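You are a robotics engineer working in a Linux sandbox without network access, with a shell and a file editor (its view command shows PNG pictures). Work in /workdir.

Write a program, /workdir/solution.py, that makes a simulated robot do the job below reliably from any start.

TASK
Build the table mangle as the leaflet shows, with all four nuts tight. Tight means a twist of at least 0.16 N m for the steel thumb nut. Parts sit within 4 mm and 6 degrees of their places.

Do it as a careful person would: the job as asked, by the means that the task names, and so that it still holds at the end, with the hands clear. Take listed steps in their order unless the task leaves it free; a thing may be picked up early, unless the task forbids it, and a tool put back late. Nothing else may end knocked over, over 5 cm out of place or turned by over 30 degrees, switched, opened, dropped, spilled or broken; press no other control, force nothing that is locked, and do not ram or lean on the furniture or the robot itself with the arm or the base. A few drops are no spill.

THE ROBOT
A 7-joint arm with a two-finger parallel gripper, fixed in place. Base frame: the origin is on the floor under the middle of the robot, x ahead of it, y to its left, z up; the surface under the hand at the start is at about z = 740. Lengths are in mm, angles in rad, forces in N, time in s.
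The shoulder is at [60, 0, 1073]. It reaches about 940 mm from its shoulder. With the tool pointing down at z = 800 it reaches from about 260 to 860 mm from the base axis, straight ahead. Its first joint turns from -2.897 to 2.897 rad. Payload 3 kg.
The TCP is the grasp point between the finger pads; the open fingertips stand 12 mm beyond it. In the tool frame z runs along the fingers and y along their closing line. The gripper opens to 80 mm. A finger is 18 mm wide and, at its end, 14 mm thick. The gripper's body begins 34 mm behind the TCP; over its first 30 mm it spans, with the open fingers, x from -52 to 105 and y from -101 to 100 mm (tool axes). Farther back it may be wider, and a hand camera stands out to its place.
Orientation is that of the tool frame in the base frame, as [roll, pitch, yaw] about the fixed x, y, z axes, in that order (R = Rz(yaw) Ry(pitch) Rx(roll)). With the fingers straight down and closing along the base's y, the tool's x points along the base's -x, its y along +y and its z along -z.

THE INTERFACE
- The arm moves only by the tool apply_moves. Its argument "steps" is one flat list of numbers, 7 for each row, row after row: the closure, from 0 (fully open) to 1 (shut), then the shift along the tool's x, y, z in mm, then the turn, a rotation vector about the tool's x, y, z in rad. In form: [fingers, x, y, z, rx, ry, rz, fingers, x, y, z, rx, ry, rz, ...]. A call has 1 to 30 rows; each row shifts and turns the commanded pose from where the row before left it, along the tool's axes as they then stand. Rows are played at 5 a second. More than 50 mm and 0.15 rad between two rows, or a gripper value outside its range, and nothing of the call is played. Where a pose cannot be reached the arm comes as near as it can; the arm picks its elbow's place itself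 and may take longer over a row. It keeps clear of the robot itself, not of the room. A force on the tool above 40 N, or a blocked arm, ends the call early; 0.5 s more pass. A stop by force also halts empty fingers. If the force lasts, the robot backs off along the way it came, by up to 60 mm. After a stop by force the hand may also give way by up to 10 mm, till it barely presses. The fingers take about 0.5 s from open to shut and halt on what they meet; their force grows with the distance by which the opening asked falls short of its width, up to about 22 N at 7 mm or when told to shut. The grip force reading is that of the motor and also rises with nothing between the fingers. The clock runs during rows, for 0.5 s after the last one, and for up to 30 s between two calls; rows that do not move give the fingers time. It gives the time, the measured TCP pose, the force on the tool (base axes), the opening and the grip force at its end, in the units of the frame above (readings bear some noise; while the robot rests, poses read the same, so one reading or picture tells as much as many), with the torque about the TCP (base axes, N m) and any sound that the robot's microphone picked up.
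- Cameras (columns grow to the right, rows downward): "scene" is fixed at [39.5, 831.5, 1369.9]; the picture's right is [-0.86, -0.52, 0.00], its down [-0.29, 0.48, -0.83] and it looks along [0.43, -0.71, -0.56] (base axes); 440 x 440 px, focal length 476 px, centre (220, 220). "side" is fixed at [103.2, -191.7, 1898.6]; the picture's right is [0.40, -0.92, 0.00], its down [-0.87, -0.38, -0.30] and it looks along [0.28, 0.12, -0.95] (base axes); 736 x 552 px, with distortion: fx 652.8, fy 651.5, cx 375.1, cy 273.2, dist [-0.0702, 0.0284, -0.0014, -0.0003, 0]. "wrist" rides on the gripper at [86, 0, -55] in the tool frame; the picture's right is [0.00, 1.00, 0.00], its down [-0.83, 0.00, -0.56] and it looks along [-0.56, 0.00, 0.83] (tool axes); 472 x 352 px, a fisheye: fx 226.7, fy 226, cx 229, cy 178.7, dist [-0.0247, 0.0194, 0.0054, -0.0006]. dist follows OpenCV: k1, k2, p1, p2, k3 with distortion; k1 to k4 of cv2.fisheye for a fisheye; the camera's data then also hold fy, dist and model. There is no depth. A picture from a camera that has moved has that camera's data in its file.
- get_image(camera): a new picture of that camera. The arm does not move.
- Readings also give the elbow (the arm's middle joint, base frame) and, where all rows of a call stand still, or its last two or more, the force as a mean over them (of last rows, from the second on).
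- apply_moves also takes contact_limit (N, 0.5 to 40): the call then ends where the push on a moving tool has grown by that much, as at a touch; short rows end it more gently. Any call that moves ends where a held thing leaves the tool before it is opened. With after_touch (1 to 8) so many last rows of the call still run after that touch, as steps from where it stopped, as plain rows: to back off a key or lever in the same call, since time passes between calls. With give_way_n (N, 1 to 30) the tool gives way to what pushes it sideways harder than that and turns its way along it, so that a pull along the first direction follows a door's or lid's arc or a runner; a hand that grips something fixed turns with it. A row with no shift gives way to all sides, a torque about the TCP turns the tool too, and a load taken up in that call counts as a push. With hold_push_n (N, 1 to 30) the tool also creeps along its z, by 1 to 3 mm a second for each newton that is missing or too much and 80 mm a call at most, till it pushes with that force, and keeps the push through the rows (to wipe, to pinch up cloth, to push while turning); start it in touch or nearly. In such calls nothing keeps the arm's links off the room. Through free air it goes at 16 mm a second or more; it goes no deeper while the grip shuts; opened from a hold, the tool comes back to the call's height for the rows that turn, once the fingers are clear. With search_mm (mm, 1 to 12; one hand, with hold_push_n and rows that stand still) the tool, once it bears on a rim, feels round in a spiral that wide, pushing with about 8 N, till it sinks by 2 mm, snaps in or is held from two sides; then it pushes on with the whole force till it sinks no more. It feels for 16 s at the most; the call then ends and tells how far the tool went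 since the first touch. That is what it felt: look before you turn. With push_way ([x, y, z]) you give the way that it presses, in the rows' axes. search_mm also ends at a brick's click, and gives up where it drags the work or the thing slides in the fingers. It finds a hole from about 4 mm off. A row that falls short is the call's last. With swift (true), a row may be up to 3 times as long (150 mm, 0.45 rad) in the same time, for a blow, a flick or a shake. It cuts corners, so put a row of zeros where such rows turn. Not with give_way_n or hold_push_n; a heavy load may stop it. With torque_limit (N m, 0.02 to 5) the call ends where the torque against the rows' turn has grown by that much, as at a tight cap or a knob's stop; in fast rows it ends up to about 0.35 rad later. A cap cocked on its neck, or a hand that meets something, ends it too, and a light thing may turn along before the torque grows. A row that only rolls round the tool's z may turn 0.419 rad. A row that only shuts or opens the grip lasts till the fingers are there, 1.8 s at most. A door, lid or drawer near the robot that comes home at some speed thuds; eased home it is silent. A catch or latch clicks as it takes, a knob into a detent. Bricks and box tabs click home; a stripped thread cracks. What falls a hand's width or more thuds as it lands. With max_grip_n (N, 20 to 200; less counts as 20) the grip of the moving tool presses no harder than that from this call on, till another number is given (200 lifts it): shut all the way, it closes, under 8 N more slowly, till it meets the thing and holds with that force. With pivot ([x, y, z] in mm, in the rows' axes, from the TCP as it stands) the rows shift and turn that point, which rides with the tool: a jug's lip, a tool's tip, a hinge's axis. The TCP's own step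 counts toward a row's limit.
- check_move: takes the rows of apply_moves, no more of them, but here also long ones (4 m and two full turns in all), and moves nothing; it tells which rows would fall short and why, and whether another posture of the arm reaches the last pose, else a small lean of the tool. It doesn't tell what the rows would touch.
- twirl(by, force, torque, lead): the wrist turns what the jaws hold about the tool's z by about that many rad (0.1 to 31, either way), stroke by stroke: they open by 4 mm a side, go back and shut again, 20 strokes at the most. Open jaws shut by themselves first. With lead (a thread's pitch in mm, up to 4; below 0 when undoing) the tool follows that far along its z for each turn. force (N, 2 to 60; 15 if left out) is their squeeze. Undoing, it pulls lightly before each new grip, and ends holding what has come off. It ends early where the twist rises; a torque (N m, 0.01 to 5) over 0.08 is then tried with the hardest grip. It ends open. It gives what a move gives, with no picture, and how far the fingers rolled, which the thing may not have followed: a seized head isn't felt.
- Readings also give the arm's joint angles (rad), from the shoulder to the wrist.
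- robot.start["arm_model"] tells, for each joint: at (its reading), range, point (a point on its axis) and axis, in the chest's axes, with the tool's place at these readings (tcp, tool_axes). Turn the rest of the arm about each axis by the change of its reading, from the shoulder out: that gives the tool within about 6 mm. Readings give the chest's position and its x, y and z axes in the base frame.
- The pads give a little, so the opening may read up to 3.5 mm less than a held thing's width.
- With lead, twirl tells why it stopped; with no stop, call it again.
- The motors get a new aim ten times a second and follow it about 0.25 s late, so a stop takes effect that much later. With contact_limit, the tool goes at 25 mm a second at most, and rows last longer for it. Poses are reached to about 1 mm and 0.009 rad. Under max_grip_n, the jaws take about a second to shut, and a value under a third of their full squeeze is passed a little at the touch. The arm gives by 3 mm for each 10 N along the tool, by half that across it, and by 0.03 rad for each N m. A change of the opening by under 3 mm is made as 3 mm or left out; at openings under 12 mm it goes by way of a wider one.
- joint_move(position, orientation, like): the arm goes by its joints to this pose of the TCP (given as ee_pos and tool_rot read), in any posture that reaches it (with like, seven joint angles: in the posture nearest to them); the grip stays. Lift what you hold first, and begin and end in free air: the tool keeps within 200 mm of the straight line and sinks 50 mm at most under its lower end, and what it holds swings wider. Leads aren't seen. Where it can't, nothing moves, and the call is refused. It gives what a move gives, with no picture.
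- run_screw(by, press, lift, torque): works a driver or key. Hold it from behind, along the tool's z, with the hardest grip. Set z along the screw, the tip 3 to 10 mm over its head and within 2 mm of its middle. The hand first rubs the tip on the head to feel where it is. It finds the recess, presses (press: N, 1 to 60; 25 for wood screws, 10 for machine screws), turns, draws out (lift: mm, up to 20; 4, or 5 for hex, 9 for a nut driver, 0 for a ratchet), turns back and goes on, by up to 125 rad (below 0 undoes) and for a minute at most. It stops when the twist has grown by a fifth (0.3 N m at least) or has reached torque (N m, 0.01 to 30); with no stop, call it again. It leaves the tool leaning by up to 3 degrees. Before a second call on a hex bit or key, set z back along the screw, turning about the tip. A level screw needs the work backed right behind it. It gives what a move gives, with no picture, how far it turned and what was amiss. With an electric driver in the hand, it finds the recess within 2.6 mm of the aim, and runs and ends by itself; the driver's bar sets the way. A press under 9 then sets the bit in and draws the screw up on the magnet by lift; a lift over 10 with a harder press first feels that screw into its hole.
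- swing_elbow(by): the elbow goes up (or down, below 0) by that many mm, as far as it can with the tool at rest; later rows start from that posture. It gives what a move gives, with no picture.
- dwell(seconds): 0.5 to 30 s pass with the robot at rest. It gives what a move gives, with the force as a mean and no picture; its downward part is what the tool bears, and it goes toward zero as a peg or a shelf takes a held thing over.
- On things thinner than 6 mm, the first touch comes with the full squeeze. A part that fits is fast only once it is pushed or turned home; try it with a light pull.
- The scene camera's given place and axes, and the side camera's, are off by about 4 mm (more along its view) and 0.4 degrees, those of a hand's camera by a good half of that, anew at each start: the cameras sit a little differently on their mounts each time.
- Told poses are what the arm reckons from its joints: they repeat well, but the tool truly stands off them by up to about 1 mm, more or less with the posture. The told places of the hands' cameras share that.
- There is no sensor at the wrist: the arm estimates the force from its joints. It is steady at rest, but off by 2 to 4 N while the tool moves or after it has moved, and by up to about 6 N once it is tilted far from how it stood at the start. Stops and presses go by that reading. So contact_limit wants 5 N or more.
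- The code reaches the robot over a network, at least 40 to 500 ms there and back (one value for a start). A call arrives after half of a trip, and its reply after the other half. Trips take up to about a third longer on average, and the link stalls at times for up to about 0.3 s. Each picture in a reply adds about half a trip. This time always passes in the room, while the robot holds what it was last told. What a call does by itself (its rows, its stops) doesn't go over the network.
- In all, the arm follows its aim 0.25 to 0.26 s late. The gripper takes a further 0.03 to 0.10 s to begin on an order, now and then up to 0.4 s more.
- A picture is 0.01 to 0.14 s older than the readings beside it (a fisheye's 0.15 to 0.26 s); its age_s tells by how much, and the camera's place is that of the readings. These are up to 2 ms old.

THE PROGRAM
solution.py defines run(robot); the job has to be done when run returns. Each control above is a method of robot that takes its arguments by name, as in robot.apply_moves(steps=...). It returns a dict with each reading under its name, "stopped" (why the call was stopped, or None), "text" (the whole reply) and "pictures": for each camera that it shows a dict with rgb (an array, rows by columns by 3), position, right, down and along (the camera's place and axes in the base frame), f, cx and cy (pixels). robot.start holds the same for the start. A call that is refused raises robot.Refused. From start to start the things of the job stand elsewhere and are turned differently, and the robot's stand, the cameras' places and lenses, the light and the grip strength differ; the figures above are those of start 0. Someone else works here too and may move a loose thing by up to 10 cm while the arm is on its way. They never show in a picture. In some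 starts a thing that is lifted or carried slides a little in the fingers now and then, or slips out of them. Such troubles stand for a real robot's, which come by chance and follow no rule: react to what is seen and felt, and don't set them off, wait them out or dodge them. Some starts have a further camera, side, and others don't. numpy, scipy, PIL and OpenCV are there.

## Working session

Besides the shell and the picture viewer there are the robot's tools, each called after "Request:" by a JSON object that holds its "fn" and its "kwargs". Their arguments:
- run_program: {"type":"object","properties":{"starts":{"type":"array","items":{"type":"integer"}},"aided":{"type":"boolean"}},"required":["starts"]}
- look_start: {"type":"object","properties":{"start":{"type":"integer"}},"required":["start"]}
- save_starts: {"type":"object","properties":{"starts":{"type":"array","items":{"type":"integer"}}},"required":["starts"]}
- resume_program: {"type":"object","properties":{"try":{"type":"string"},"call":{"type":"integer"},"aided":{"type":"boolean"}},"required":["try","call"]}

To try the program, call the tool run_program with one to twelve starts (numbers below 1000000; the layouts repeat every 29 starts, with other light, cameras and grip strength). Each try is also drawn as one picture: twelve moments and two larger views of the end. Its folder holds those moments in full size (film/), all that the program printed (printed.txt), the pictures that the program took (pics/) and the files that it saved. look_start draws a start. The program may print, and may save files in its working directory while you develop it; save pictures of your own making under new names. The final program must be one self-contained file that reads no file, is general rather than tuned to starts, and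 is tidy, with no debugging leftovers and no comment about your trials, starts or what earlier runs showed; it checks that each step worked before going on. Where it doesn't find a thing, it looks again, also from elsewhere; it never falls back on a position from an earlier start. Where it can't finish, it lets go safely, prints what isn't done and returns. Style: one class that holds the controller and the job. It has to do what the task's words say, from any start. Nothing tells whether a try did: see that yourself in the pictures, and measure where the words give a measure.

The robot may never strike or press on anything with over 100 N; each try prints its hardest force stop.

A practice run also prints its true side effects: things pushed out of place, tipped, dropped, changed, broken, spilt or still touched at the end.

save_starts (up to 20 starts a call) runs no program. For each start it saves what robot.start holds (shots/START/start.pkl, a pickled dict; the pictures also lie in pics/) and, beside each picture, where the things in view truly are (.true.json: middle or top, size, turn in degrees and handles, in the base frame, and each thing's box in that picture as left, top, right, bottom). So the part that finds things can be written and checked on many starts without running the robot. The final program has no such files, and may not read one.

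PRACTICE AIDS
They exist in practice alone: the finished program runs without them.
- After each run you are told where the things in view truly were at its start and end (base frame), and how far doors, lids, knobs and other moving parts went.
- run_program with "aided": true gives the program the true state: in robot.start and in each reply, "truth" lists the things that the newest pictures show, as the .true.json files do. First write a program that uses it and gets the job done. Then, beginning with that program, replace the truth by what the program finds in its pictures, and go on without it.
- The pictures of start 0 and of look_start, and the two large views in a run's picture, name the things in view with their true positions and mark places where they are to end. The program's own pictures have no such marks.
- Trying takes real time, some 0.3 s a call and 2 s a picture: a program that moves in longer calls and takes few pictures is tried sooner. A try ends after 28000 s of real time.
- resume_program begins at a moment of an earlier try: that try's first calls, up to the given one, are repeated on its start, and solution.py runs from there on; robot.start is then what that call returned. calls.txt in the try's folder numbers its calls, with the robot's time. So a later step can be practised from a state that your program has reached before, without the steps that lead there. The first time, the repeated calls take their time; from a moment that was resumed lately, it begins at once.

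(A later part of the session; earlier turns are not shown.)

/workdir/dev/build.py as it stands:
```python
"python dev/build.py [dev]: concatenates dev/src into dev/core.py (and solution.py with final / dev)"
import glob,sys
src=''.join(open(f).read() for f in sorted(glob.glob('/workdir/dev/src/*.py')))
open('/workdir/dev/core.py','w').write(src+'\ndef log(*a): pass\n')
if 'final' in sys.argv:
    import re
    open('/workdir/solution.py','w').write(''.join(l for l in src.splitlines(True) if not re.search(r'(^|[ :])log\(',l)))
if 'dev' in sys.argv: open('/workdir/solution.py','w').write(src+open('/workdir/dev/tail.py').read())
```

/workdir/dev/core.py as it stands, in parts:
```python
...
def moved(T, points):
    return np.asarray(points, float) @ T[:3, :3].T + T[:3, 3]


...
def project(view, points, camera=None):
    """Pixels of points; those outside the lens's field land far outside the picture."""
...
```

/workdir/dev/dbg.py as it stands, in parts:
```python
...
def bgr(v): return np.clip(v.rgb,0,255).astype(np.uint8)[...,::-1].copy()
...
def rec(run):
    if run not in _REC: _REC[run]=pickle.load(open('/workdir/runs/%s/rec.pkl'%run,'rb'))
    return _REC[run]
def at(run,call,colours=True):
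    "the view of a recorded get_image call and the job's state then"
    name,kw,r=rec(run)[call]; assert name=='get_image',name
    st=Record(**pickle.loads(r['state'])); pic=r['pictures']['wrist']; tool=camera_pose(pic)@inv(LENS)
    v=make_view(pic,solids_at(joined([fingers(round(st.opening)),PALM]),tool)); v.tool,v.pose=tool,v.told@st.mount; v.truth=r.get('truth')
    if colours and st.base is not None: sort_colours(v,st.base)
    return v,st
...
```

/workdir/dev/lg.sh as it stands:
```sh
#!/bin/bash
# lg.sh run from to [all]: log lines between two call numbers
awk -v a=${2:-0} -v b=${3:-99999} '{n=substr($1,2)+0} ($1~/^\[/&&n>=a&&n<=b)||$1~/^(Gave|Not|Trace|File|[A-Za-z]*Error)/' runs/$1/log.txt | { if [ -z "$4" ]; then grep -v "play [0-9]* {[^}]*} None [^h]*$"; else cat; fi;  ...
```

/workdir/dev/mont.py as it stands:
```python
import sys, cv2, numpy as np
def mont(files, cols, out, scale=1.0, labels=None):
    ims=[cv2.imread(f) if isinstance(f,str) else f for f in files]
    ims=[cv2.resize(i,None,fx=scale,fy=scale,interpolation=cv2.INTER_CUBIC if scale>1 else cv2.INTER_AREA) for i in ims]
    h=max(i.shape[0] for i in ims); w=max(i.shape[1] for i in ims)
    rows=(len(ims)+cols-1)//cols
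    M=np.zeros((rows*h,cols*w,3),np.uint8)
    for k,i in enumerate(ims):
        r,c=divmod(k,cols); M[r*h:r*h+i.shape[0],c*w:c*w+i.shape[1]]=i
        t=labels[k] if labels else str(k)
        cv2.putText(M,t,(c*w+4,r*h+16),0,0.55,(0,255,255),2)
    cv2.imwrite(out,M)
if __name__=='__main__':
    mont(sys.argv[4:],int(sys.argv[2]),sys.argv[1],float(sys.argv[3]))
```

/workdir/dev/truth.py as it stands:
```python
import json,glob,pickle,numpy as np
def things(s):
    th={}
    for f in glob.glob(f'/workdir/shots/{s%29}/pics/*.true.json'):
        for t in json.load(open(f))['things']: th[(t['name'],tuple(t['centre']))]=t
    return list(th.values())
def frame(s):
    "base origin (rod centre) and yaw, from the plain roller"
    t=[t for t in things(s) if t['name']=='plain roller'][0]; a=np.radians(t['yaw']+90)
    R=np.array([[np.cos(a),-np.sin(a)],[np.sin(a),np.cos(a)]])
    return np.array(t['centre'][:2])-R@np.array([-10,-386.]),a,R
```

```bash
cd /workdir; dev/lg.sh 042_start477 486 545 a; echo ...; dev/lg.sh 042_start477 633 660 a; ls runs/042_start477 runs/042_start477/film; ls runs/042_start477/pics | tail -60 | tr '\n' ' '
```

```text
[486] seat 0.77 first 0.77 rest 0.44 n76 [0. -0.4 -0.7] 0.2 deg match 0.7
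[486] STEP 15 thumb nut clock 1025.7
[486] TAKE thumb nut [203.8 -248.7 8.8] w 25.7 40 lean 0 cost 0.0
[487] play 3 {} None [490.4 106.7 974.1] [-0.2 -0.2 0.2] 40.0 [1.8, 0.1, 0.8]
[489] play 13 {} None [747.8 -99. 812.9] [-0.8 0. -1.1] 40.0 [0.8, -0.3, -0.2]
[491] hover 0.94 0.63 [-0.1 0.4 0. ]
[492] play 4 {} None [748.1 -98.3 791.6] [-0.4 0.3 -0.4] 40.0 [1.6, -0.6, 1.0]
[493] play 10 L12 None [748.1 -98.5 759.7] [-0.4 0.1 0.7] 40.0 [0.3, -0.4, 0.7]
[494] play 5 L10 None [748. -98.7 754.3] [-0.5 -0.1 0.3] 40.0 [0.9, -0.7, 1.0]
[495] play 3 {'max_grip_n': 200} None [748. -98.7 754.2] [-0.5 -0.1 0.2] 23.8 [1.0, -0.7, 1.0]
[496] play 5 {} row 5: the held thing left the tool [748.2 -98.7 784. ] [-0.3 -0.1 -0. ] 0.0 [1.2, -0.4, 0.4]
[496] SETBACK row 5: the held thing left the tool
[497] play 3 {} None [747.9 -98.7 794. ] [-0.3 0. 0. ] 0.0 [0.4, 0.1, -0.1]
[498] play 3 {} None [748. -98.7 794.2] [-0.2 0. 0.2] 79.9 [0.3, -0.1, -0.1]
[500] play 6 {} None [781.1 -104.1 923. ] [0. -0.7 0.7] 79.9 [1.0, -0.9, -1.2]
[503] play 14 {} None [752.6 -65.6 922. ] [-0.3 0.2 -0.2] 79.9 [1.1, -0.4, 0.8]
[504] found thumb nut 1.08 False [787.7 -116.1 748. ] [0. 0. 1.]
[504] TAKE thumb nut [243. -265.6 8.8] w 25.7 40 lean 0 cost 0.0
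[505] play 3 {} None [752.5 -66.1 922.5] [-0.2 0.1 -0.1] 39.7 [1.2, -0.5, 0.7]
[507] play 11 {} None [788.1 -116.2 814.3] [0.4 -0.1 0.3] 39.7 [1.0, 0.6, -0.2]
[509] hover 0.84 0.50 [-3.3 -0.6 -0.1]
[510] play 4 {} None [784.3 -116.2 791.8] [-0.1 0.4 -0. ] 39.7 [1.9, 0.0, 0.6]
[511] play 10 L12 None [784.7 -116.2 758.5] [0.3 0.4 -0.3] 39.7 [1.1, 0.1, 0.4]
[512] play 5 L10 None [784.8 -116.3 753.6] [0.4 0.3 -0.2] 39.7 [0.7, -0.2, 0.8]
[513] play 3 {'max_grip_n': 200} None [784.3 -116.4 753.4] [-0.1 0.2 -0.4] 25.1 [0.8, -0.2, -0.2]
[514] play 5 {} None [784.8 -116.4 783.4] [0.4 0.2 -0.4] 25.1 [1.6, -0.2, -0.9]
[516] play 26 {} None [518.4 259.9 936.1] [-2. -0.8 0.4] 25.1 [1.3, 0.3, -1.4]
[517] hold 0.49 n53 [0. 0.2 0.6] [0. 0. -0.]
[517] slid 0.50 n53 [0. 0.2 0.7] [0. 0. -0.]
[517] slid 0.50 n53 [0.1 0.1 0.7] [0. 0. -0.]
[517] base 0.69 n109 [-0.2 0.1 -0.1]
[518] play 3 {} None [519.3 259.9 920.8] [-0.9 -0.7 -0.5] 25.1 [0.7, -0.5, 0.4]
[519] play 2 {} None [519.7 260.8 920.8] [-0.5 0.2 -0.5] 25.1 [0.2, -0.1, 0.2]
[520] play 2 {} None [520.6 260.1 921.8] [0.4 -0.5 0.5] 25.1 [0.2, -0.1, 0.1]
[521] play 11 L8 row 10: TOUCH [521. 260.1 918.1] [0.8 -0.5 5.8] 25.1 [-0.4, 0.3, 0.9]
[522] feel row 3: it sank and bears again, or is held from two sides [-3.6 0.2 -19.3] [-4.1, 0.2, -19.1]
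[523] play 16 L8 None [516.7 260.5 909.2] [0. -0.1 0.4] 25.1 [1.2, -0.8, -2.0]
[524] twirl None [519.7 260. 908. ] 39.4 ['fingers rolled: 16.93']
[525] twirl None [519.2 260.4 907.5] 37.3 ['fingers rolled: 18.85']
[526] twirl None [519.6 259.6 908. ] 36.2 ['fingers rolled: 18.85']
[527] twirl None [519.6 260.7 908. ] 36.2 ['fingers rolled: 18.85']
[528] twirl None [520.2 259.6 908.2] 37.3 ['fingers rolled: 18.85']
[528] setback in install
[529] play 5 {} None [519.8 259.7 932.9] [-0.4 0.1 -0.3] 37.3 [1.1, -0.1, -0.4]
[530] play 3 {} None [519.8 259.7 932.8] [-0.4 0.1 -0.4] 79.9 [1.1, -0.2, -0.3]
[532] play 13 {} None [464.6 194.8 973.6] [-0.6 -0.2 -0.5] 79.9 [2.0, 0.0, -0.8]
[533] seat 0.55 first 0.55 rest 0.39 n51 [-0.1 -0.8 -3.1] 0.1 deg match 0.4
[535] play 16 {} None [520.2 310.6 973.3] [-0.5 -0.2 -0.9] 79.9 [1.0, -1.6, 0.0]
[536] seat 0.55 first 0.55 rest 0.43 n105 [-0.4 -0.7 -2.9] 0.1 deg match 0.1
[538] play 19 {} None [449.6 263.5 1060.7] [-0. 0.7 0.7] 79.9 [0.5, -0.2, 0.9]
[539] unwound [0.6 -0.2 0. 2.3 0. 1. 0. ] [0.5 -0.6 -0.3] None
[541] play 10 {} None [519.7 211.4 974.2] [-0.5 0.7 0. ] 79.9 [0.7, -0.1, -0.2]
[542] seat 0.54 first 0.54 rest 0.31 n160 [-0.6 -0.7 -2.9] 0.1 deg match 0.5
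[542] STEP 16 thumb nut clock 1460.5
[542] TAKE thumb nut [-105.6 -178.2 8.4] w 25.7 40 lean 0 cost 0.0
[543] play 3 {} None [519.8 211.7 974.2] [-0.1 0.4 0.1] 40.0 [0.8, -0.1, -0.1]
[545] play 12 {} None [438.6 -27. 813.2] [-0.9 0.1 -0.4] 40.0 [1.5, -0.2, 0.9]
Gave up: the nut does not come tight.
Not built in: feed board
...
[633] seat 0.65 first 0.65 rest 0.43 n53 [0.2 -0.2 1.7] 0.0 deg match 0.8
[633] STEP 19 feed board clock 2061.9
[634] play 3 {} None [490.6 106.7 974. ] [-0. -0.1 0.1] 36.2 [2.5, -1.6, -0.5]
[636] play 7 {} None [520. 260.7 933.9] [-0.5 -0.1 -0.3] 36.2 [0.8, -1.0, -0.7]
[637] play 2 {} None [520. 260.6 934. ] [-0.5 -0.2 -0.2] 36.2 [0.9, -0.8, -0.5]
[638] play 15 L10 None [520.5 260.7 900.9] [0. -0.1 -0.3] 36.2 [0.5, -1.1, 0.1]
[639] twirl None [519.2 260.4 899.2] 40.0 ['fingers rolled: 16.93']
[640] twirl None [519.1 260. 898.8] 38.9 ['fingers rolled: 18.85']
[641] twirl None [520. 260.3 899.4] 38.6 ['fingers rolled: 18.85']
[642] twirl None [520.1 259.9 898.9] 37.5 ['fingers rolled: 18.85']
[643] twirl None [519.6 259.9 899.1] 37.5 ['fingers rolled: 18.85']
[643] SETBACK the nut does not come tight
[644] play 6 {} None [519.6 260. 933.9] [0. 0.1 -0.2] 37.5 [0.2, -1.0, -1.4]
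[645] play 3 {} None [519.6 260. 933.9] [0. 0.1 -0.2] 37.5 [0.2, -0.9, -1.4]
[647] play 12 {} None [520.3 260.5 933.8] [-0.2 -0.3 -0.4] 37.5 [0.6, -0.3, -0.5]
[648] play 2 {} None [520.3 260.6 933.9] [-0.2 -0.2 -0.3] 37.5 [0.6, -0.3, -0.6]
[649] play 15 L10 None [520.4 261.3 902.2] [-0.1 0.5 1. ] 37.5 [0.7, -0.7, -0.5]
[650] twirl None [519.2 260.2 901.8] 39.2 ['fingers rolled: 16.93']
[651] twirl None [519.4 261.7 903.4] 40.0 ['fingers rolled: 18.85']
[652] twirl None [519.4 260.5 904. ] 39.7 ['fingers rolled: 18.85']
[653] twirl None [520. 260.3 905.7] 38.3 ['fingers rolled: 18.85']
[654] twirl None [519.3 260.7 908.4] 37.3 ['fingers rolled: 18.85']
[654] SETBACK the nut does not come tight
[655] play 5 {} None [519.8 261.6 933.6] [0.5 0.9 0.2] 37.3 [0.0, -1.1, -0.4]
[656] play 3 {} None [519.7 261.6 933.4] [0.4 0.9 0. ] 37.3 [0.0, -1.0, -0.4]
[658] play 12 {} None [521.1 261.2 934. ] [0.6 0.4 -0.2] 37.3 [1.0, -1.4, -1.2]
[659] play 2 {} None [521. 261.2 934.1] [0.5 0.4 -0.1] 37.3 [0.9, -1.5, -1.2]
[660] play 2 {} None [520.1 260.6 934. ] [-0.4 -0.2 -0.2] 37.3 [0.5, -1.1, -1.0]
Gave up: the nut does not come tight.
Not built in: feed board
runs/042_start477:
calls.txt
film
film.png
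log.txt
pics
printed.txt
rec.pkl
solution.py

runs/042_start477/film:
00_0s.png
01_84s.png
02_224s.png
03_370s.png
04_702s.png
05_1073s.png
06_1553s.png
07_2268s.png
08_3250s.png
09_3898s.png
10_4727s.png
11_5502s.png
432_wrist.json 432_wrist.png 443_wrist.json 443_wrist.png 450_wrist.json 450_wrist.png 469_wrist.json 469_wrist.png 477_wrist.json 477_wrist.png 488_wrist.json 488_wrist.png 493_wrist.json 493_wrist.png 501_wrist.json 501_wrist.png 511_wrist.json 511_wrist.png 516_wrist.json 516_wrist.png 524_wrist.json 524_wrist.png 537_wrist.json 537_wrist.png 542_wrist.json 542_wrist.png 552_wrist.json 552_wrist.png 555_wrist.json 555_wrist.png 560_wrist.json 560_wrist.png 569_wrist.json 569_wrist.png 590_wrist.json 590_wrist.png 593_wrist.json 593_wrist.png 599_wrist.json 599_wrist.png 604_wrist.json 604_wrist.png 612_wrist.json 612_wrist.png 625_wrist.json 625_wrist.png 630_wrist.json 630_wrist.png 640_wrist.json 640_wrist.png 652_wrist.json 652_wrist.png 658_wrist.json 658_wrist.png 674_wrist.json 674_wrist.png 683_wrist.json 683_wrist.png 695_wrist.json 695_wrist.png 
```

```bash
cd /workdir; cat dev/dbg.py; sed -n 515,545p runs/042_start477/calls.txt | cut -c1-260; python - <<'E'
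import sys; sys.path.insert(0,'/workdir/dev')
from dbg import *
L=rec('042_start477')
for i in (520,521,522,523,524):
    n,k,r=L[i]; print(i,n,{a:b for a,b in k.items() if a!='steps'}); print(r.get('text','')[:900])
E
```

```text
import sys,pickle,glob,json,time; sys.path.insert(0,'/workdir/dev')
import os; os.system('python /workdir/dev/build.py')
from core import *
import core
from mont import mont
np.set_printoptions(suppress=True, precision=2, linewidth=180)
NOM=pose((86,0,-55),np.array([[0,1,0],[-.8266,0,-.5628],[-.5628,0,.8266]]).T)
def hand_of(tool,w): return solids_at(joined([fingers(round(w)),PALM]),tool)
def wview(pic,w=80):
    v=make_view(pic); v.tool=v.told@inv(NOM); v.hand=hand_of(v.tool,w); return v
def draw(view,items,k=3,crop=None,others=None):
    im=cv2.resize(np.clip(view.rgb,0,255).astype(np.uint8)[...,::-1],None,fx=k,fy=k,interpolation=cv2.INTER_CUBIC); allp=[]
    for shape,T in items:
        s=visible_edges(shape,T,view,others)
        if not len(s.points): continue
        off,st=nearest_edges(s,1.5); allp.append(s.pixels)
        for p,o,g in zip(s.pixels,off,st):
            cv2.circle(im,tuple(np.rint(((p+.5)*k-.5)*8).astype(int)),8,(0,255,0) if g>.3 and abs(o)<.8 else (255,0,255),-1,cv2.LINE_AA,3)
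    if crop and allp:
        c=(np.concatenate(allp).min(0)+np.concatenate(allp).max(0))/2; x,y=np.clip(c-crop/2,0,np.array(view.rgb.shape[1::-1])-crop).astype(int)*k
        im=im[y:y+crop*k,x:x+crop*k]
    return im
def tpose(t):
    n=t['name']; yaw=t['yaw']+(0 if n in('drip pan','feed board') else 90)
    T=pose(t['centre'],rot(Z*yaw*DEG))
    return T@pose((-22,0,0)) if n=='crank roller' else T
def six(T): return np.r_[T[:3,3],rotvec(T[:3,:3])/DEG]
import truth as TR
def load(run):
    "views (with truth) of a recorded run"
    log=pickle.load(open(run+'/rec.pkl','rb')); V=[]; w=80
    for name,kw,r in log:
        w=r.get('gripper_width',w)
        if name=='get_image' and kw['camera']=='wrist':
            v=wview(r['pictures']['wrist'],w); v.truth=r.get('truth'); V.append(v)
    return log,V
def true_base(s):
    o,a,R=TR.frame(s); return pose((*o,740),rot(Z*a))
def dims(make,p0,items,iters=3,prior=1.0):
    "items: list of (views, T, spread, others); joint linear solve for dims with per-item pose free"
    p=np.array(p0,float)
    for it in range(iters):
        sh=make(p); alts=[make(p+0.02*e) for e in np.eye(len(p))]; H=np.eye(len(p))/prior**2; g=(p0-p)/prior**2; sc=[]
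        for item in items:
            views,T,spread,others=item
            r=fit(sh,T,views,spread,others=others); T=item[1]=r.pose; sc.append(r.score); Js=[];Ks=[];os_=[];ws=[]
            for v in views:
                s=visible_edges(sh,T,v,others)
                if len(s.points)<5: continue
                off,st=nearest_edges(s,2.0); J=[]
                for a in alts:
                    q=visible_edges(a,T,v,others)
                    i=np.linalg.norm(s.points[:,None]-q.points,axis=2).argmin(1); d=((q.pixels[i]-s.pixels)*s.normal).sum(1)/0.02
                    J.append(np.where(np.abs(d)<8,d,0))
                K=[((project(v,moved(pose(T[:3,3]+e[:3],rot(e[3:])@T[:3,:3]),s.points))-s.pixels)*s.normal).sum(1)/0.01 for e in np.diag(spread)*0.01]
                Js.append(np.array(J).T); Ks.append(np.array(K).T); os_.append(off); ws.append(s.weight*st/(1+(off/1.0)**2)**2)
            if not Js: continue
            J,K,o,w=map(np.concatenate,(Js,Ks,os_,ws)); A=np.linalg.inv(K.T*w@K+np.eye(6)); B=J.T*w@K
            H+=J.T*w@J-B@A@B.T; g+=J.T@(w*o)-B@A@(K.T@(w*o))
        p=p+np.linalg.solve(H,g); print(p,'score %.3f'%np.mean(sc))
    return p
def calibrated():
    "all survey runs, calibrated: list of (start, views, base pose, log)"
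    out=[]
    for r in sorted(glob.glob('/workdir/runs/016*'))+['/workdir/runs/015_start201']:
        s=int(r.split('start')[1]); log,V=load(r); B=true_base(s)
        f=fit(SHAPES['base'],B,[v for v in V[:16] if np.linalg.norm(v.tool[:2,3]-B[:2,3])<140],(3,3,.5,0,0,.01),search=6,mount=np.eye(4))
        for v in V: v.pose=v.told@f.mount
        out.append((s,V,f.pose,log))
    return out
def paint(v):
    im=np.zeros(v.rgb.shape,np.uint8); im[v.open]=(255,0,255)
    for n,c in [('table',(140,120,100)),('paper',(255,255,255)),('cream',(150,220,240)),('black',(50,50,50)),('yellow',(0,160,255)),('green',(0,130,0)),('blue',(255,60,0)),('red',(0,0,255))]: im[v.colours[n]]=c
    return im
def bgr(v): return np.clip(v.rgb,0,255).astype(np.uint8)[...,::-1].copy()
_REC={}
def rec(run):
    if run not in _REC: _REC[run]=pickle.load(open('/workdir/runs/%s/rec.pkl'%run,'rb'))
    return _REC[run]
def at(run,call,colours=True):
    "the view of a recorded get_image call and the job's state then"
    name,kw,r=rec(run)[call]; assert name=='get_image',name
    st=Record(**pickle.loads(r['state'])); pic=r['pictures']['wrist']; tool=camera_pose(pic)@inv(LENS)
    v=make_view(pic,solids_at(joined([fingers(round(st.opening)),PALM]),tool)); v.tool,v.pose=tool,v.told@st.mount; v.truth=r.get('truth')
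    if colours and st.base is not None: sort_colours(v,st.base)
    return v,st
def after(run,call):
    "the state at the next picture"
    L=rec(run); return Record(**pickle.loads(next(r for n,k,r in L[call+1:] if n=='get_image')['state']))
515 1079.2 s check_move
516 1085.3 s apply_moves
517 1085.7 s get_image
518 1087.7 s apply_moves
519 1089.0 s apply_moves
520 1090.5 s apply_moves
521 1093.3 s apply_moves
522 1100.7 s apply_moves
523 1104.8 s apply_moves
524 1164.5 s twirl
525 1231.3 s twirl
526 1298.1 s twirl
527 1367.5 s twirl
528 1433.6 s twirl
529 1435.5 s apply_moves
530 1437.2 s apply_moves
531 1438.0 s check_move
532 1441.5 s apply_moves
533 1441.9 s get_image
534 1443.5 s check_move
535 1447.9 s apply_moves
536 1448.3 s get_image
537 1449.8 s check_move
538 1454.5 s apply_moves
539 1456.8 s joint_move
540 1457.5 s check_move
541 1460.5 s apply_moves
542 1461.0 s get_image
543 1463.8 s apply_moves
544 1464.9 s check_move
545 1468.2 s apply_moves
520 apply_moves {}
clock: 1090.5
ee_pos: [519.1, 260.1, 921.5]
tool_rot: [3.136, 0.007, 3.134]
wrist_force: [0.2, -0.1, 0.1]
wrist_torque: [0.04, -0.02, 0.15]
gripper_width: 25.1
grasp_force: 22.2
joint angles: [0.454, 0.157, 0.061, 2.299, -0.012, 0.679, 0.531]
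elbow: [175.1, 62.0, 1372.0]
joints allow a turn about the tool's z of: [1.571, -4.189]
chest position: [0.0, -0.1, 1072.9]
chest axes: [[1.0, 0.0, 0.0], [0.0, 1.0, 0.0], [0.0, 0.0, 1.0]]
521 apply_moves {'contact_limit': 8}
clock: 1093.3
ee_pos: [519.5, 260.1, 917.8]
tool_rot: [3.14, 0.004, 3.142]
wrist_force: [-0.4, 0.3, 0.9]
wrist_torque: [-0.09, 0.08, 0.06]
gripper_width: 25.1
grasp_force: 22.0
joint angles: [0.454, 0.166, 0.061, 2.295, -0.016, 0.677, 0.527]
elbow: [178.1, 62.9, 1370.9]
joints allow a turn about the tool's z of: [1.571, -4.189]
chest position: [0.0, -0.1, 1072.9]
chest axes: [[1.0, 0.0, 0.0], [0.0, 1.0, 0.0], [0.0, 0.0, 1.0]]
stopped in row 10: the force on the tool changed by as much as was asked; the commanded pose now lies on the row's line, as far along as the tool got
522 apply_moves {'hold_push_n': 8, 'search_mm': 4}
clock: 1100.7
ee_pos: [515.2, 260.6, 898.5]
tool_rot: [3.141, 0.017, -3.14]
wrist_force: [0.3, -0.7, 0.9]
mean force: [0.44, -1.1, 5.74]
wrist_torque: [0.03, 0.17, 0.1]
gripper_width: 25.1
grasp_force: 21.6
joint angles: [0.459, 0.194, 0.061, 2.321, -0.035, 0.611, 0.546]
elbow: [185.0, 67.0, 1367.0]
joints allow a turn about the tool's z of: [1.571, -4.887]
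the tool went since the first touch: [-4.1, 0.2, -19.1]
chest position: [0.0, -0.1, 1072.9]
chest axes: [[1.0, 0.0, 0.0], [0.0, 1.0, 0.0], [0.0, 0.0, 1.0]]
stopped in row 3: it sank and bears again, or is held from two sides; the commanded pose is now the measured one
523 apply_moves {'contact_limit': 8}
clock: 1104.8
ee_pos: [515.2, 260.5, 908.9]
tool_rot: [-3.14, 0.004, 3.135]
wrist_force: [1.2, -0.8, -2.0]
wrist_torque: [0.17, 0.26, 0.22]
gripper_width: 25.1
grasp_force: 22.0
joint angles: [0.456, 0.176, 0.065, 2.309, -0.024, 0.653, 0.546]
elbow: [180.0, 65.1, 1369.9]
joints allow a turn about the tool's z of: [1.571, -4.887]
chest position: [0.0, -0.1, 1072.9]
chest axes: [[1.0, 0.0, 0.0], [0.0, 1.0, 0.0], [0.0, 0.0, 1.0]]
524 twirl {'by': 22, 'force': 15, 'torque': 0.3, 'lead': 1.25}
clock: 1164.5
ee_pos: [518.2, 260.0, 907.7]
tool_rot: [3.14, -0.002, 1.904]
wrist_force: [1.5, -0.6, -0.7]
mean force: [1.45, -0.56, -0.7]
wrist_torque: [0.07, 0.21, 0.06]
gripper_width: 39.4
grasp_force: 0.0
joint angles: [0.476, 0.183, 0.038, 2.302, -0.009, 0.653, 1.759]
elbow: [182.1, 67.0, 1369.1]
chest position: [0.0, -0.1, 1072.9]
chest axes: [[1.0, 0.0, 0.0], [0.0, 1.0, 0.0], [0.0, 0.0, 1.0]]
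fingers rolled: 16.93
strokes: 6
```

```bash
cd /workdir; python - <<'E'
import sys; sys.path.insert(0,'/workdir/dev')
from dbg import *
ims=[]
for c in (517,533,536,542,566,633):
    v,st=at('042_start477',c,False)
    P=moved(st.base,(-26,110,160)) if False else np.array([520,260.5,897.])
    px=project(v,P[None])[0]
    im=bgr(v); x,y=np.clip(px-45,0,np.array(im.shape[1::-1])-90).astype(int)
    ims.append(cv2.resize(im[y:y+90,x:x+90],None,fx=5,fy=5,interpolation=cv2.INTER_CUBIC))
cv2.imwrite('/tmp/a.png',np.vstack([np.hstack(ims[:3]),np.hstack(ims[3:])]))
E
cat runs/042_start477/printed.txt | tail -30; grep -n "NUT\|ROD\|THREAD" dev/src/*.py | head -30
```

```text
calls | 762 | real 9875 cpu 153 | Gave up: the nut does not come tight. | Not built in: feed board
dev/src/b_models.py:7:ROD_X, ROD_Y, ROD_TOP = 26.0, 110.0, 165.0
dev/src/b_models.py:8:ROD_LEDGE = 147.0  # where the thread ends and the rod grows thicker
dev/src/b_models.py:13:NUT_PITCH, THREAD_LENGTH = 1.25, 9.5
dev/src/b_models.py:14:NUT_TORQUES = (0.3, 0.3, 0.3, 0.26, 0.23)  # N m; less is asked for where the fingers slip before they get there
dev/src/b_models.py:17:ROD_ROOM = 84.0  # the rods pass beside the palm till their tips are this far behind the TCP
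dev/src/b_models.py:49:    holes = [(x, 0, -top, top, 9.2) for x in (-ROD_X, ROD_X)]
dev/src/b_models.py:83:        solids.append(box((-40, 40), (y * ROD_Y - 12, y * ROD_Y + 12), (0, 40), fillet=2))
dev/src/b_models.py:84:        solids += [drum((x * ROD_X, y * ROD_Y, (40 + ROD_TOP) / 2), 7.4, ROD_TOP - 40) for x in SIDES]
dev/src/b_models.py:126:RODS, ENDS = (-ROD_X, ROD_X), (ROD_Y, -ROD_Y)
dev/src/b_models.py:130:    *seats("red buffer", 128, RODS, ENDS), *seats("brass bridge", 142, ys=ENDS), *seats("thumb nut", 155, RODS, ENDS),
dev/src/g_job.py:490:        entry = ROD_TOP - seat.pose[2, 3] + SHAPES[seat.kind].half[2]
dev/src/g_job.py:497:            if self.feel_past(ROD_TOP):
dev/src/g_job.py:504:        toward_camera = moved(inv(goal) @ self.base, (*seat.pose[:2, 3], ROD_TOP))[0]
dev/src/g_job.py:505:        room = ROD_ROOM - 4 * np.clip(toward_camera - 1, 0, 5)  # the camera's bracket slants down that way
dev/src/g_job.py:506:        height = max(self.let_go_height(goal), TABLE + ROD_TOP - room - goal[2, 3])
dev/src/g_job.py:508:        if not self.go(shifted(goal, Z * height), 2.5, 12) and self.held_bottom() > ROD_LEDGE - 4 and self.feel_past(ROD_LEDGE):
dev/src/g_job.py:514:        entry = ROD_TOP + 18 - seat.pose[2, 3] + SHAPES[seat.kind].half[2]
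dev/src/g_job.py:561:        self.go(shifted(goal, Z * (THREAD_LENGTH - 1)), 0.7, 8)
dev/src/g_job.py:569:        for torque in NUT_TORQUES:
dev/src/g_job.py:570:            self.read(self.robot.twirl(by=22, force=15, torque=torque, lead=NUT_PITCH))
dev/src/g_job.py:610:        rises = np.arange(0, 25 if shape.half[0] > 50 else ROD_TOP - z + shape.half[2] + 5, 6)
dev/src/g_job.py:629:        above = self.over_base(*point[:2], max(point[2], ROD_TOP) + 30, 180)
```

View /tmp/a.png

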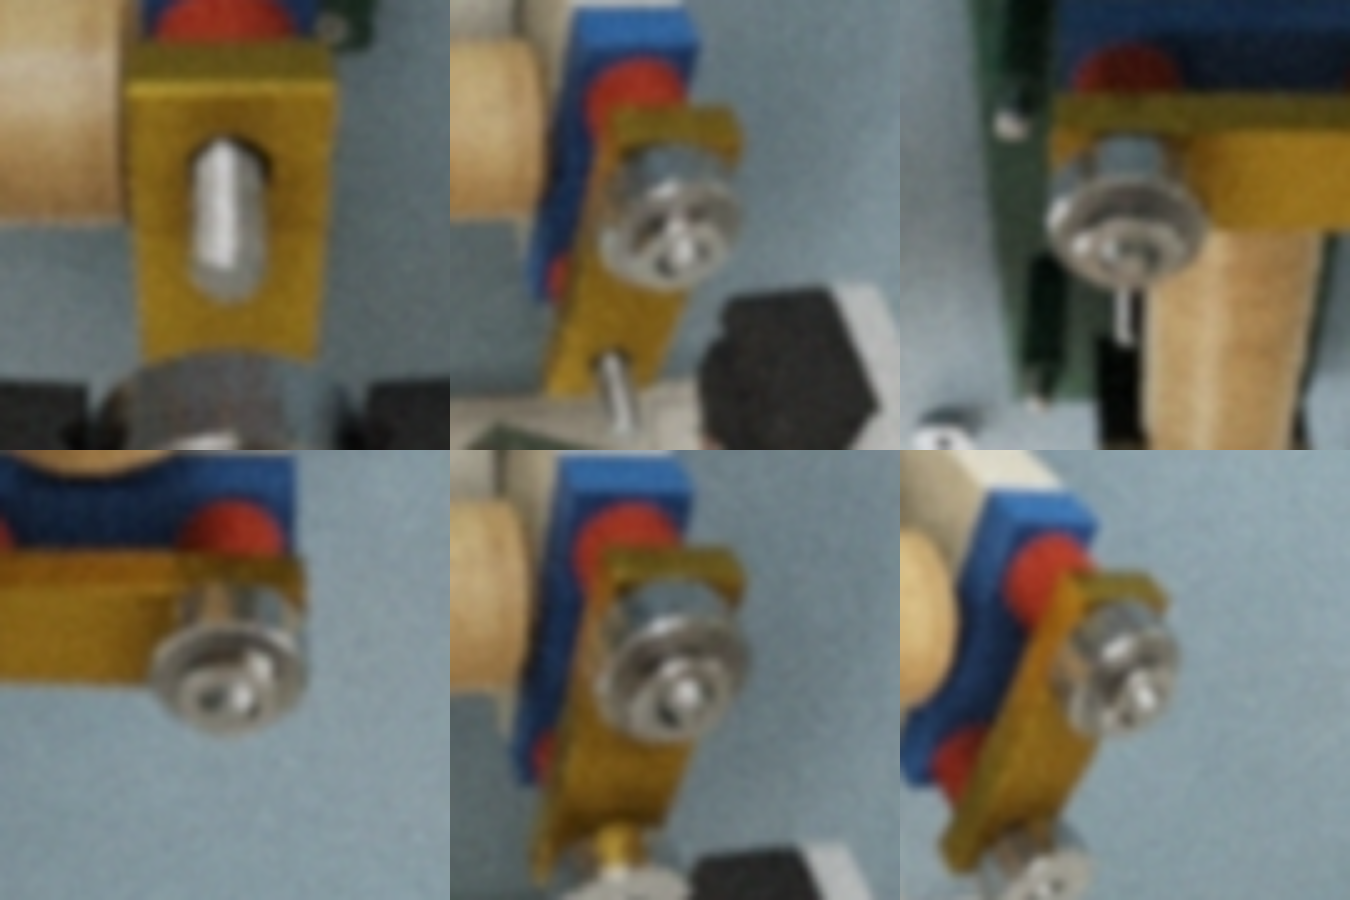

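```bash
cd /workdir; sed -n 1,153p dev/src/b_models.py; sed -n 280,300p dev/src/g_job.py
```

```text
# ---------------------------------------------------------------- the kit and the hand
# A part's frame has its origin in the middle, x along its length and z up as it is built in. The base's frame has
# its origin on the table amid the four rods, with the pegs on the -x side and the crank on the -y side.

ROD_X, ROD_Y, ROD_TOP = 26.0, 110.0, 165.0
ROD_LEDGE = 147.0  # where the thread ends and the rod grows thicker
PEG_X, PEG_Y, PEG_TOP = -55.0, 60.0, 75.0
PLATE = 12.0
SIDES = (1, -1)
RACK_HEIGHT = 44.0
NUT_PITCH, THREAD_LENGTH = 1.25, 9.5
NUT_TORQUES = (0.3, 0.3, 0.3, 0.26, 0.23)  # N m; less is asked for where the fingers slip before they get there
FINGERTIP = 12.4
LENS = pose((85.6, 0, -55.1), rot(Y * -34.25 * DEG) @ rot(Z * 90 * DEG))  # the hand's camera in the tool's frame
ROD_ROOM = 84.0  # the rods pass beside the palm till their tips are this far behind the TCP
LEAFLET, LEAFLET_LEAN = (297.0, 423.0), rot(Y * -61.6 * DEG)


def rests(*ways):
    """The poses in which a part may lie on the table, from their turns and heights."""
    return [pose((0, 0, TABLE + height), rot(np.multiply(turn, DEG))) for turn, height in ways]


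def part(form, colour, half, solids, holes, lies, grip, either_way_up=True, lookalikes=()):
    """A part of the kit. `body` outlines its coloured bulk; `grip` is where the TCP holds it for building.

    `lookalikes` are the turns about its length that leave its outline as it is, but not the part."""
    body = (RIMS[:, ::-1] if form == "roller" else CORNERS) * half
    if form == "collar":
        body = RIMS * solids[0].half + solids[0].centre
    elif form == "pan":  # its flanks and rim only mirror the table
        body = CORNERS[CORNERS[:, 2] > 0] * np.subtract(half, (2.5, 2.5, 0))
    return make_shape(solids, holes, 2.0 if form == "collar" else 3.0, form=form, colour=colour, half=np.array(half, float),
                      body=body, rests=rests(*lies), grip=np.array(grip, float), either_way_up=either_way_up,
                      lookalikes=[pose(R=rot(X * turn * DEG)) for turn in lookalikes])


def bar(colour, height, notch, grip):
    top = height / 2
    steps = [((-38, 38), top)]
    lies, lookalikes = [(0 * Z, top), (90 * X, 12)], ()
    if notch:
        steps = [((-6.5, 6.5), top - notch)]
        steps += [(side * np.array(span), z) for side in SIDES for span, z in (((6.5, 8.5), top - 2), ((8.5, 38), top))]
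        lies, lookalikes = lies + [(90 * Y, 38)], (90, 180, 270) if top == 12 else (180,)
    solids = [box(span, (-12, 12), (-top, z)) for span, z in steps]
    holes = [(x, 0, -top, top, 9.2) for x in (-ROD_X, ROD_X)]
    return part("bar", colour, (38, 12, top), solids, holes, lies, Z * (grip - top), not notch, lookalikes)


def collar(colour, diameter, height, hub, bore, grip):
    radius, top = diameter / 2, height / 2
    solids = [drum((0, 0, hub / 2), diameter, height - hub)] + [drum((0, 0, hub / 2 - top), 16.3, hub)] * (hub > 0)
    return part("collar", colour, (radius, radius, top), solids, [(0, 0, -top, top, bore)],
                [(0 * Z, top), (90 * X, radius)], Z * (grip - top), not hub, [180] * (hub > 0))


def board():
    holes = [(x, 0, -7, 7, 8.4) for x in (-PEG_Y, PEG_Y)]
    return part("board", "wood", (90, 24, 7), [box((-90, 90), (-24, 24), (-7, 7))], holes, [(0 * Z, 7)], 11.4 * Z)


def pan():
    """Of the pan, only the rim shows clear edges."""
    solids = [box((-84, 84), (-29, 29), (-9, 3), seen=False)]
    for side in SIDES:
        solids.append(box((-80, 80), (side * 28.1, side * 30), (6.75, 8.65), fillet=0.95))
        solids.append(box((side * 82.1, side * 85), (-25, 25), (6.25, 9.15), fillet=1.45))
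    return part("pan", "steel", (85, 30, 9), solids, [], [(0 * Z, 9)], 9.5 * Z, False)


def roller(colour, on_table, *crank):
    """Held a little off its middle, a roller shows one end to the hand's camera."""
    solids = [drum((0, 0, 0), 40.1, 185.8, X), drum((0, 0, 0), 34.4, 191.8, X), drum((0, 0, 0), 11.8, 255, X), *crank]
    return part("roller", colour, (95, 20, 20), solids, [], [(0 * Z, RACK_HEIGHT), on_table], (12, 0, -2))


def base_shape():
    solids = [box((-74.6, 49.6), (-149.3, 149.3), (0, PLATE + 0.5), fillet=3)]
    for y in SIDES:
        solids.append(box((-40, 40), (y * ROD_Y - 12, y * ROD_Y + 12), (0, 40), fillet=2))
        solids += [drum((x * ROD_X, y * ROD_Y, (40 + ROD_TOP) / 2), 7.4, ROD_TOP - 40) for x in SIDES]
        solids += [drum((PEG_X, y * PEG_Y, 37), 16, 50), drum((PEG_X, y * PEG_Y, PEG_TOP - 7), 8, 14)]
        solids += [box((x * 34 - 2, x * 34 + 2), (y * 43 - 10, y * 43 + 10), (PLATE, PLATE + 6), seen=False) for x in SIDES]
        solids.append(box((-11.5, 11.5), (y * 87, y * 98), (PLATE, PLATE + 6), seen=False))
    return make_shape(solids, spacing=5.0, form="fixture", colour="green")


def rack_shape():
    """The rollers' rack, in the frame of the crank roller lying in it."""
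    solids = [box((-55, 55), (-152, 36), (-RACK_HEIGHT, 6 - RACK_HEIGHT))]
    solids += [box((x * 39, x * 53), (y - 31, y + 31), (-RACK_HEIGHT, -3), seen=False) for x in SIDES for y in (0, -110)]
    return make_shape(solids, form="fixture", colour="wood")


def leaflet_shape():
    """The leaflet on its stand, from the middle of its foot."""
    sheet = box((0, LEAFLET[0]), (-LEAFLET[1] / 2, LEAFLET[1] / 2), (-2, 0), turn=LEAFLET_LEAN)
    sheet.centre = LEAFLET_LEAN @ sheet.centre
    return make_shape([sheet, box((100, 190), (-200, 200), (0, 170), seen=False)], spacing=10.0, form="fixture", colour="paper")


SHAPES = {
    "base": base_shape(),
    "rack": rack_shape(),
    "leaflet": leaflet_shape(),
    "crank roller": roller("cream", (-4.3 * Y, 27), drum((141, 0, 0), 75, 12, X), drum((159, 0, 0), 64, 26, X, seen=False)),
    "plain roller": roller("wood", (0 * Z, 20)),
    "feed board": board(),
    "drip pan": pan(),
    "pressure pad": bar("blue", 14, 0, 14),
    "brass bridge": bar("yellow", 10, 0, 14),
    "red buffer": collar("red", 19.6, 17.6, 0, 8.2, 16),
    "cream bearing": bar("cream", 40, 13, 26),
    "black bearing": bar("black", 24, 12, 18),
    "thumb nut": collar("steel", 25.7, 16, 5, 7.4, 14),
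}


def seats(kind, height, xs=(0,), ys=(0,), turn=0):
    return [Record(kind=kind, pose=pose((x, y, height), rot(Z * turn * DEG))) for y in ys for x in xs]


RODS, ENDS = (-ROD_X, ROD_X), (ROD_Y, -ROD_Y)
STEPS = [  # the leaflet's steps, with each part's place on the base
    *seats("black bearing", 52, ys=ENDS), *seats("drip pan", 21, turn=90), *seats("crank roller", 58, turn=-90),
    *seats("cream bearing", 85, ys=ENDS), *seats("plain roller", 98, turn=90), *seats("pressure pad", 112, ys=ENDS),
    *seats("red buffer", 128, RODS, ENDS), *seats("brass bridge", 142, ys=ENDS), *seats("thumb nut", 155, RODS, ENDS),
    *seats("feed board", 69, xs=(PEG_X,), turn=90)]


@lru_cache(maxsize=None)
def fingers(opening):
    """The two fingers in the tool's frame."""
    solids = []
    for side in SIDES:
        inner = opening / 2
        solids.append(box((-9, 9), (side * inner, side * (inner + 14)), (-12, FINGERTIP)))
        solids.append(box((-10.5, 10.5), (side * (inner + 6.5), side * (inner + 18.5)), (-27, 5), turn=rot(X * side * 20 * DEG)))
        solids.append(box((-10.5, 10.5), (side * inner, side * (inner + 26)), (-34, -22)))
    return bundle(solids)


PALM = bundle([box((-17, 17), (-104, 100), (-60, -34)), box((-20, 20), (-104, 104), (-125, -60))])
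WRIST = bundle([box((-54, -29), (-16, 16), (-78, -42)), box((-44, 44), (-90, 60), (-160, -95)), drum((0, 0, -220), 92, 120),
                box((72, 108), (-14, 14), (-82, -45)), box((20, 80), (-10, 10), (-100, -66))])


@lru_cache(maxsize=None)
def hand(opening):
    return joined([fingers(opening), PALM, WRIST])
        self.open_to(grip.opening)
        if not (self.travel(backed(grip.tool, HOVER)) and self.in_reach(line(self.aim, grip.tool, 10))):
            return False
        view = self.look()
        self.take_stock([view])
        others = [other for other in self.fixed + self.loose if other is not thing]
        result = refine(thing.kind, thing.pose, [view], others, thing.tumbled)
        log('hover', '%.2f %.2f' % (result.merit, result.score), result.pose[:3, 3] - thing.pose[:3, 3])
        if result.score < 0.4 or all(other is not thing for other in self.loose):
            self.forget(thing)
            raise Setback(f"the {thing.kind} is not where it was")
        tool = result.pose @ inv(thing.pose) @ grip.tool
        thing.pose = result.pose
        if gap_between(tool, grip.tool)[1] > 1:
            self.failed.pop()
            raise Setback(f"the {thing.kind} lies another way round")
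        room, spare = approach_room(tool[None], grip.opening, solids_of(others))
        if room[0] < 1 or spare[0] < 0:
            raise Setback(f"no room round the {thing.kind}")
        self.settle(backed(tool, 38))
        if not self.go(backed(tool, 5), 4, 12):
```

```bash
cd /workdir; for f in runs/0[2-4]*/log.txt; do awk -v f=$f '/STEP/{k=$4" "$5} k=="thumb nut"&&/ feel /{print f, $0; p=4} p>0&&/twirl/{print "      ",substr($0,1,140); p--}' $f; done | cut -c1-220 | head -60
```

```text
runs/024_start333/log.txt [626]   feel stopped in row 3: it sank and bears again, or is held from two sides; the commanded pose is now the measured one [-0.6  0.3 -8.2] [0.0, 0.0, 0.0]
       [628] twirl None [584.2 217.8 907.8] 37.8 ['fingers rolled: 17.802']
       [629] twirl None [583.3 217.8 904.1] 37.8 ['fingers rolled: 15.708']
       [630] twirl the twist at the wrist rose to the torque asked for [584.  217.5 903.7] 36.8 ['fingers rolled: 4.328']
       [676] twirl None [621.1 255.1 905.4] 39.5 ['fingers rolled: 18.326']
runs/042_start477/log.txt [522]   feel stopped in row 3: it sank and bears again, or is held from two sides; the commanded pose is now the measured one [ -3.6   0.2 -19.3] [-4.1, 0.2, -19.1]
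       [524] twirl None [519.7 260.  908. ] 39.4 ['fingers rolled: 16.93']
       [525] twirl None [519.2 260.4 907.5] 37.3 ['fingers rolled: 18.85']
       [526] twirl None [519.6 259.6 908. ] 36.2 ['fingers rolled: 18.85']
       [527] twirl None [519.6 260.7 908. ] 36.2 ['fingers rolled: 18.85']
runs/042_start481/log.txt [702]   feel stopped in row 3: it sank and bears again, or is held from two sides; the commanded pose is now the measured one [-0.6  0.5 -8.3] [0.0, 0.0, 0.0]
       [704] twirl None [569.2 -57.4 904.5] 37.8 ['fingers rolled: 17.628']
       [705] twirl None [568.5 -58.3 901.1] 37.8 ['fingers rolled: 15.708']
       [706] twirl the twist at the wrist rose to the torque asked for [568.9 -57.9 900.2] 37.8 ['fingers rolled: 4.224']
       [718] twirl the twist at the wrist rose to the torque asked for [517.1 161.3 902.5] 37.2 ['fingers rolled: 3.403']
```

```bash
cd /workdir; python - <<'E'
import sys; sys.path.insert(0,'/workdir/dev')
from dbg import *
L=rec('042_start477'); print([i for i,(n,k,r) in enumerate(L) if n=='get_image' and i>484])
def crop(c,P,h=32,k=6):
    v,st=at('042_start477',c,False)
    px=project(v,np.array(P,float)[None])[0]
    im=bgr(v); x,y=np.clip(px-h,0,np.array(im.shape[1::-1])-2*h).astype(int)
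    im=cv2.resize(im[y:y+2*h,x:x+2*h],None,fx=k,fy=k,interpolation=cv2.INTER_CUBIC); cv2.putText(im,str(c),(5,20),0,.7,(0,0,255),2); return im
ims=[crop(491,(748,-98.5,748)),crop(501,(787,-116,748)),crop(504,(787,-116,748)),crop(509,(785,-116,748)),
crop(566,(520,260.5,897)),crop(566,(571.5,260,897)),crop(533,(520,260.5,897)),crop(592,(519.5,40.4,897))]
cv2.imwrite('/tmp/a.png',np.vstack([np.hstack(ims[:4]),np.hstack(ims[4:])]))
E
```

```text
[486, 491, 501, 504, 509, 517, 533, 536, 542, 547, 555, 566, 571, 581, 592, 597, 613, 622, 633]
```

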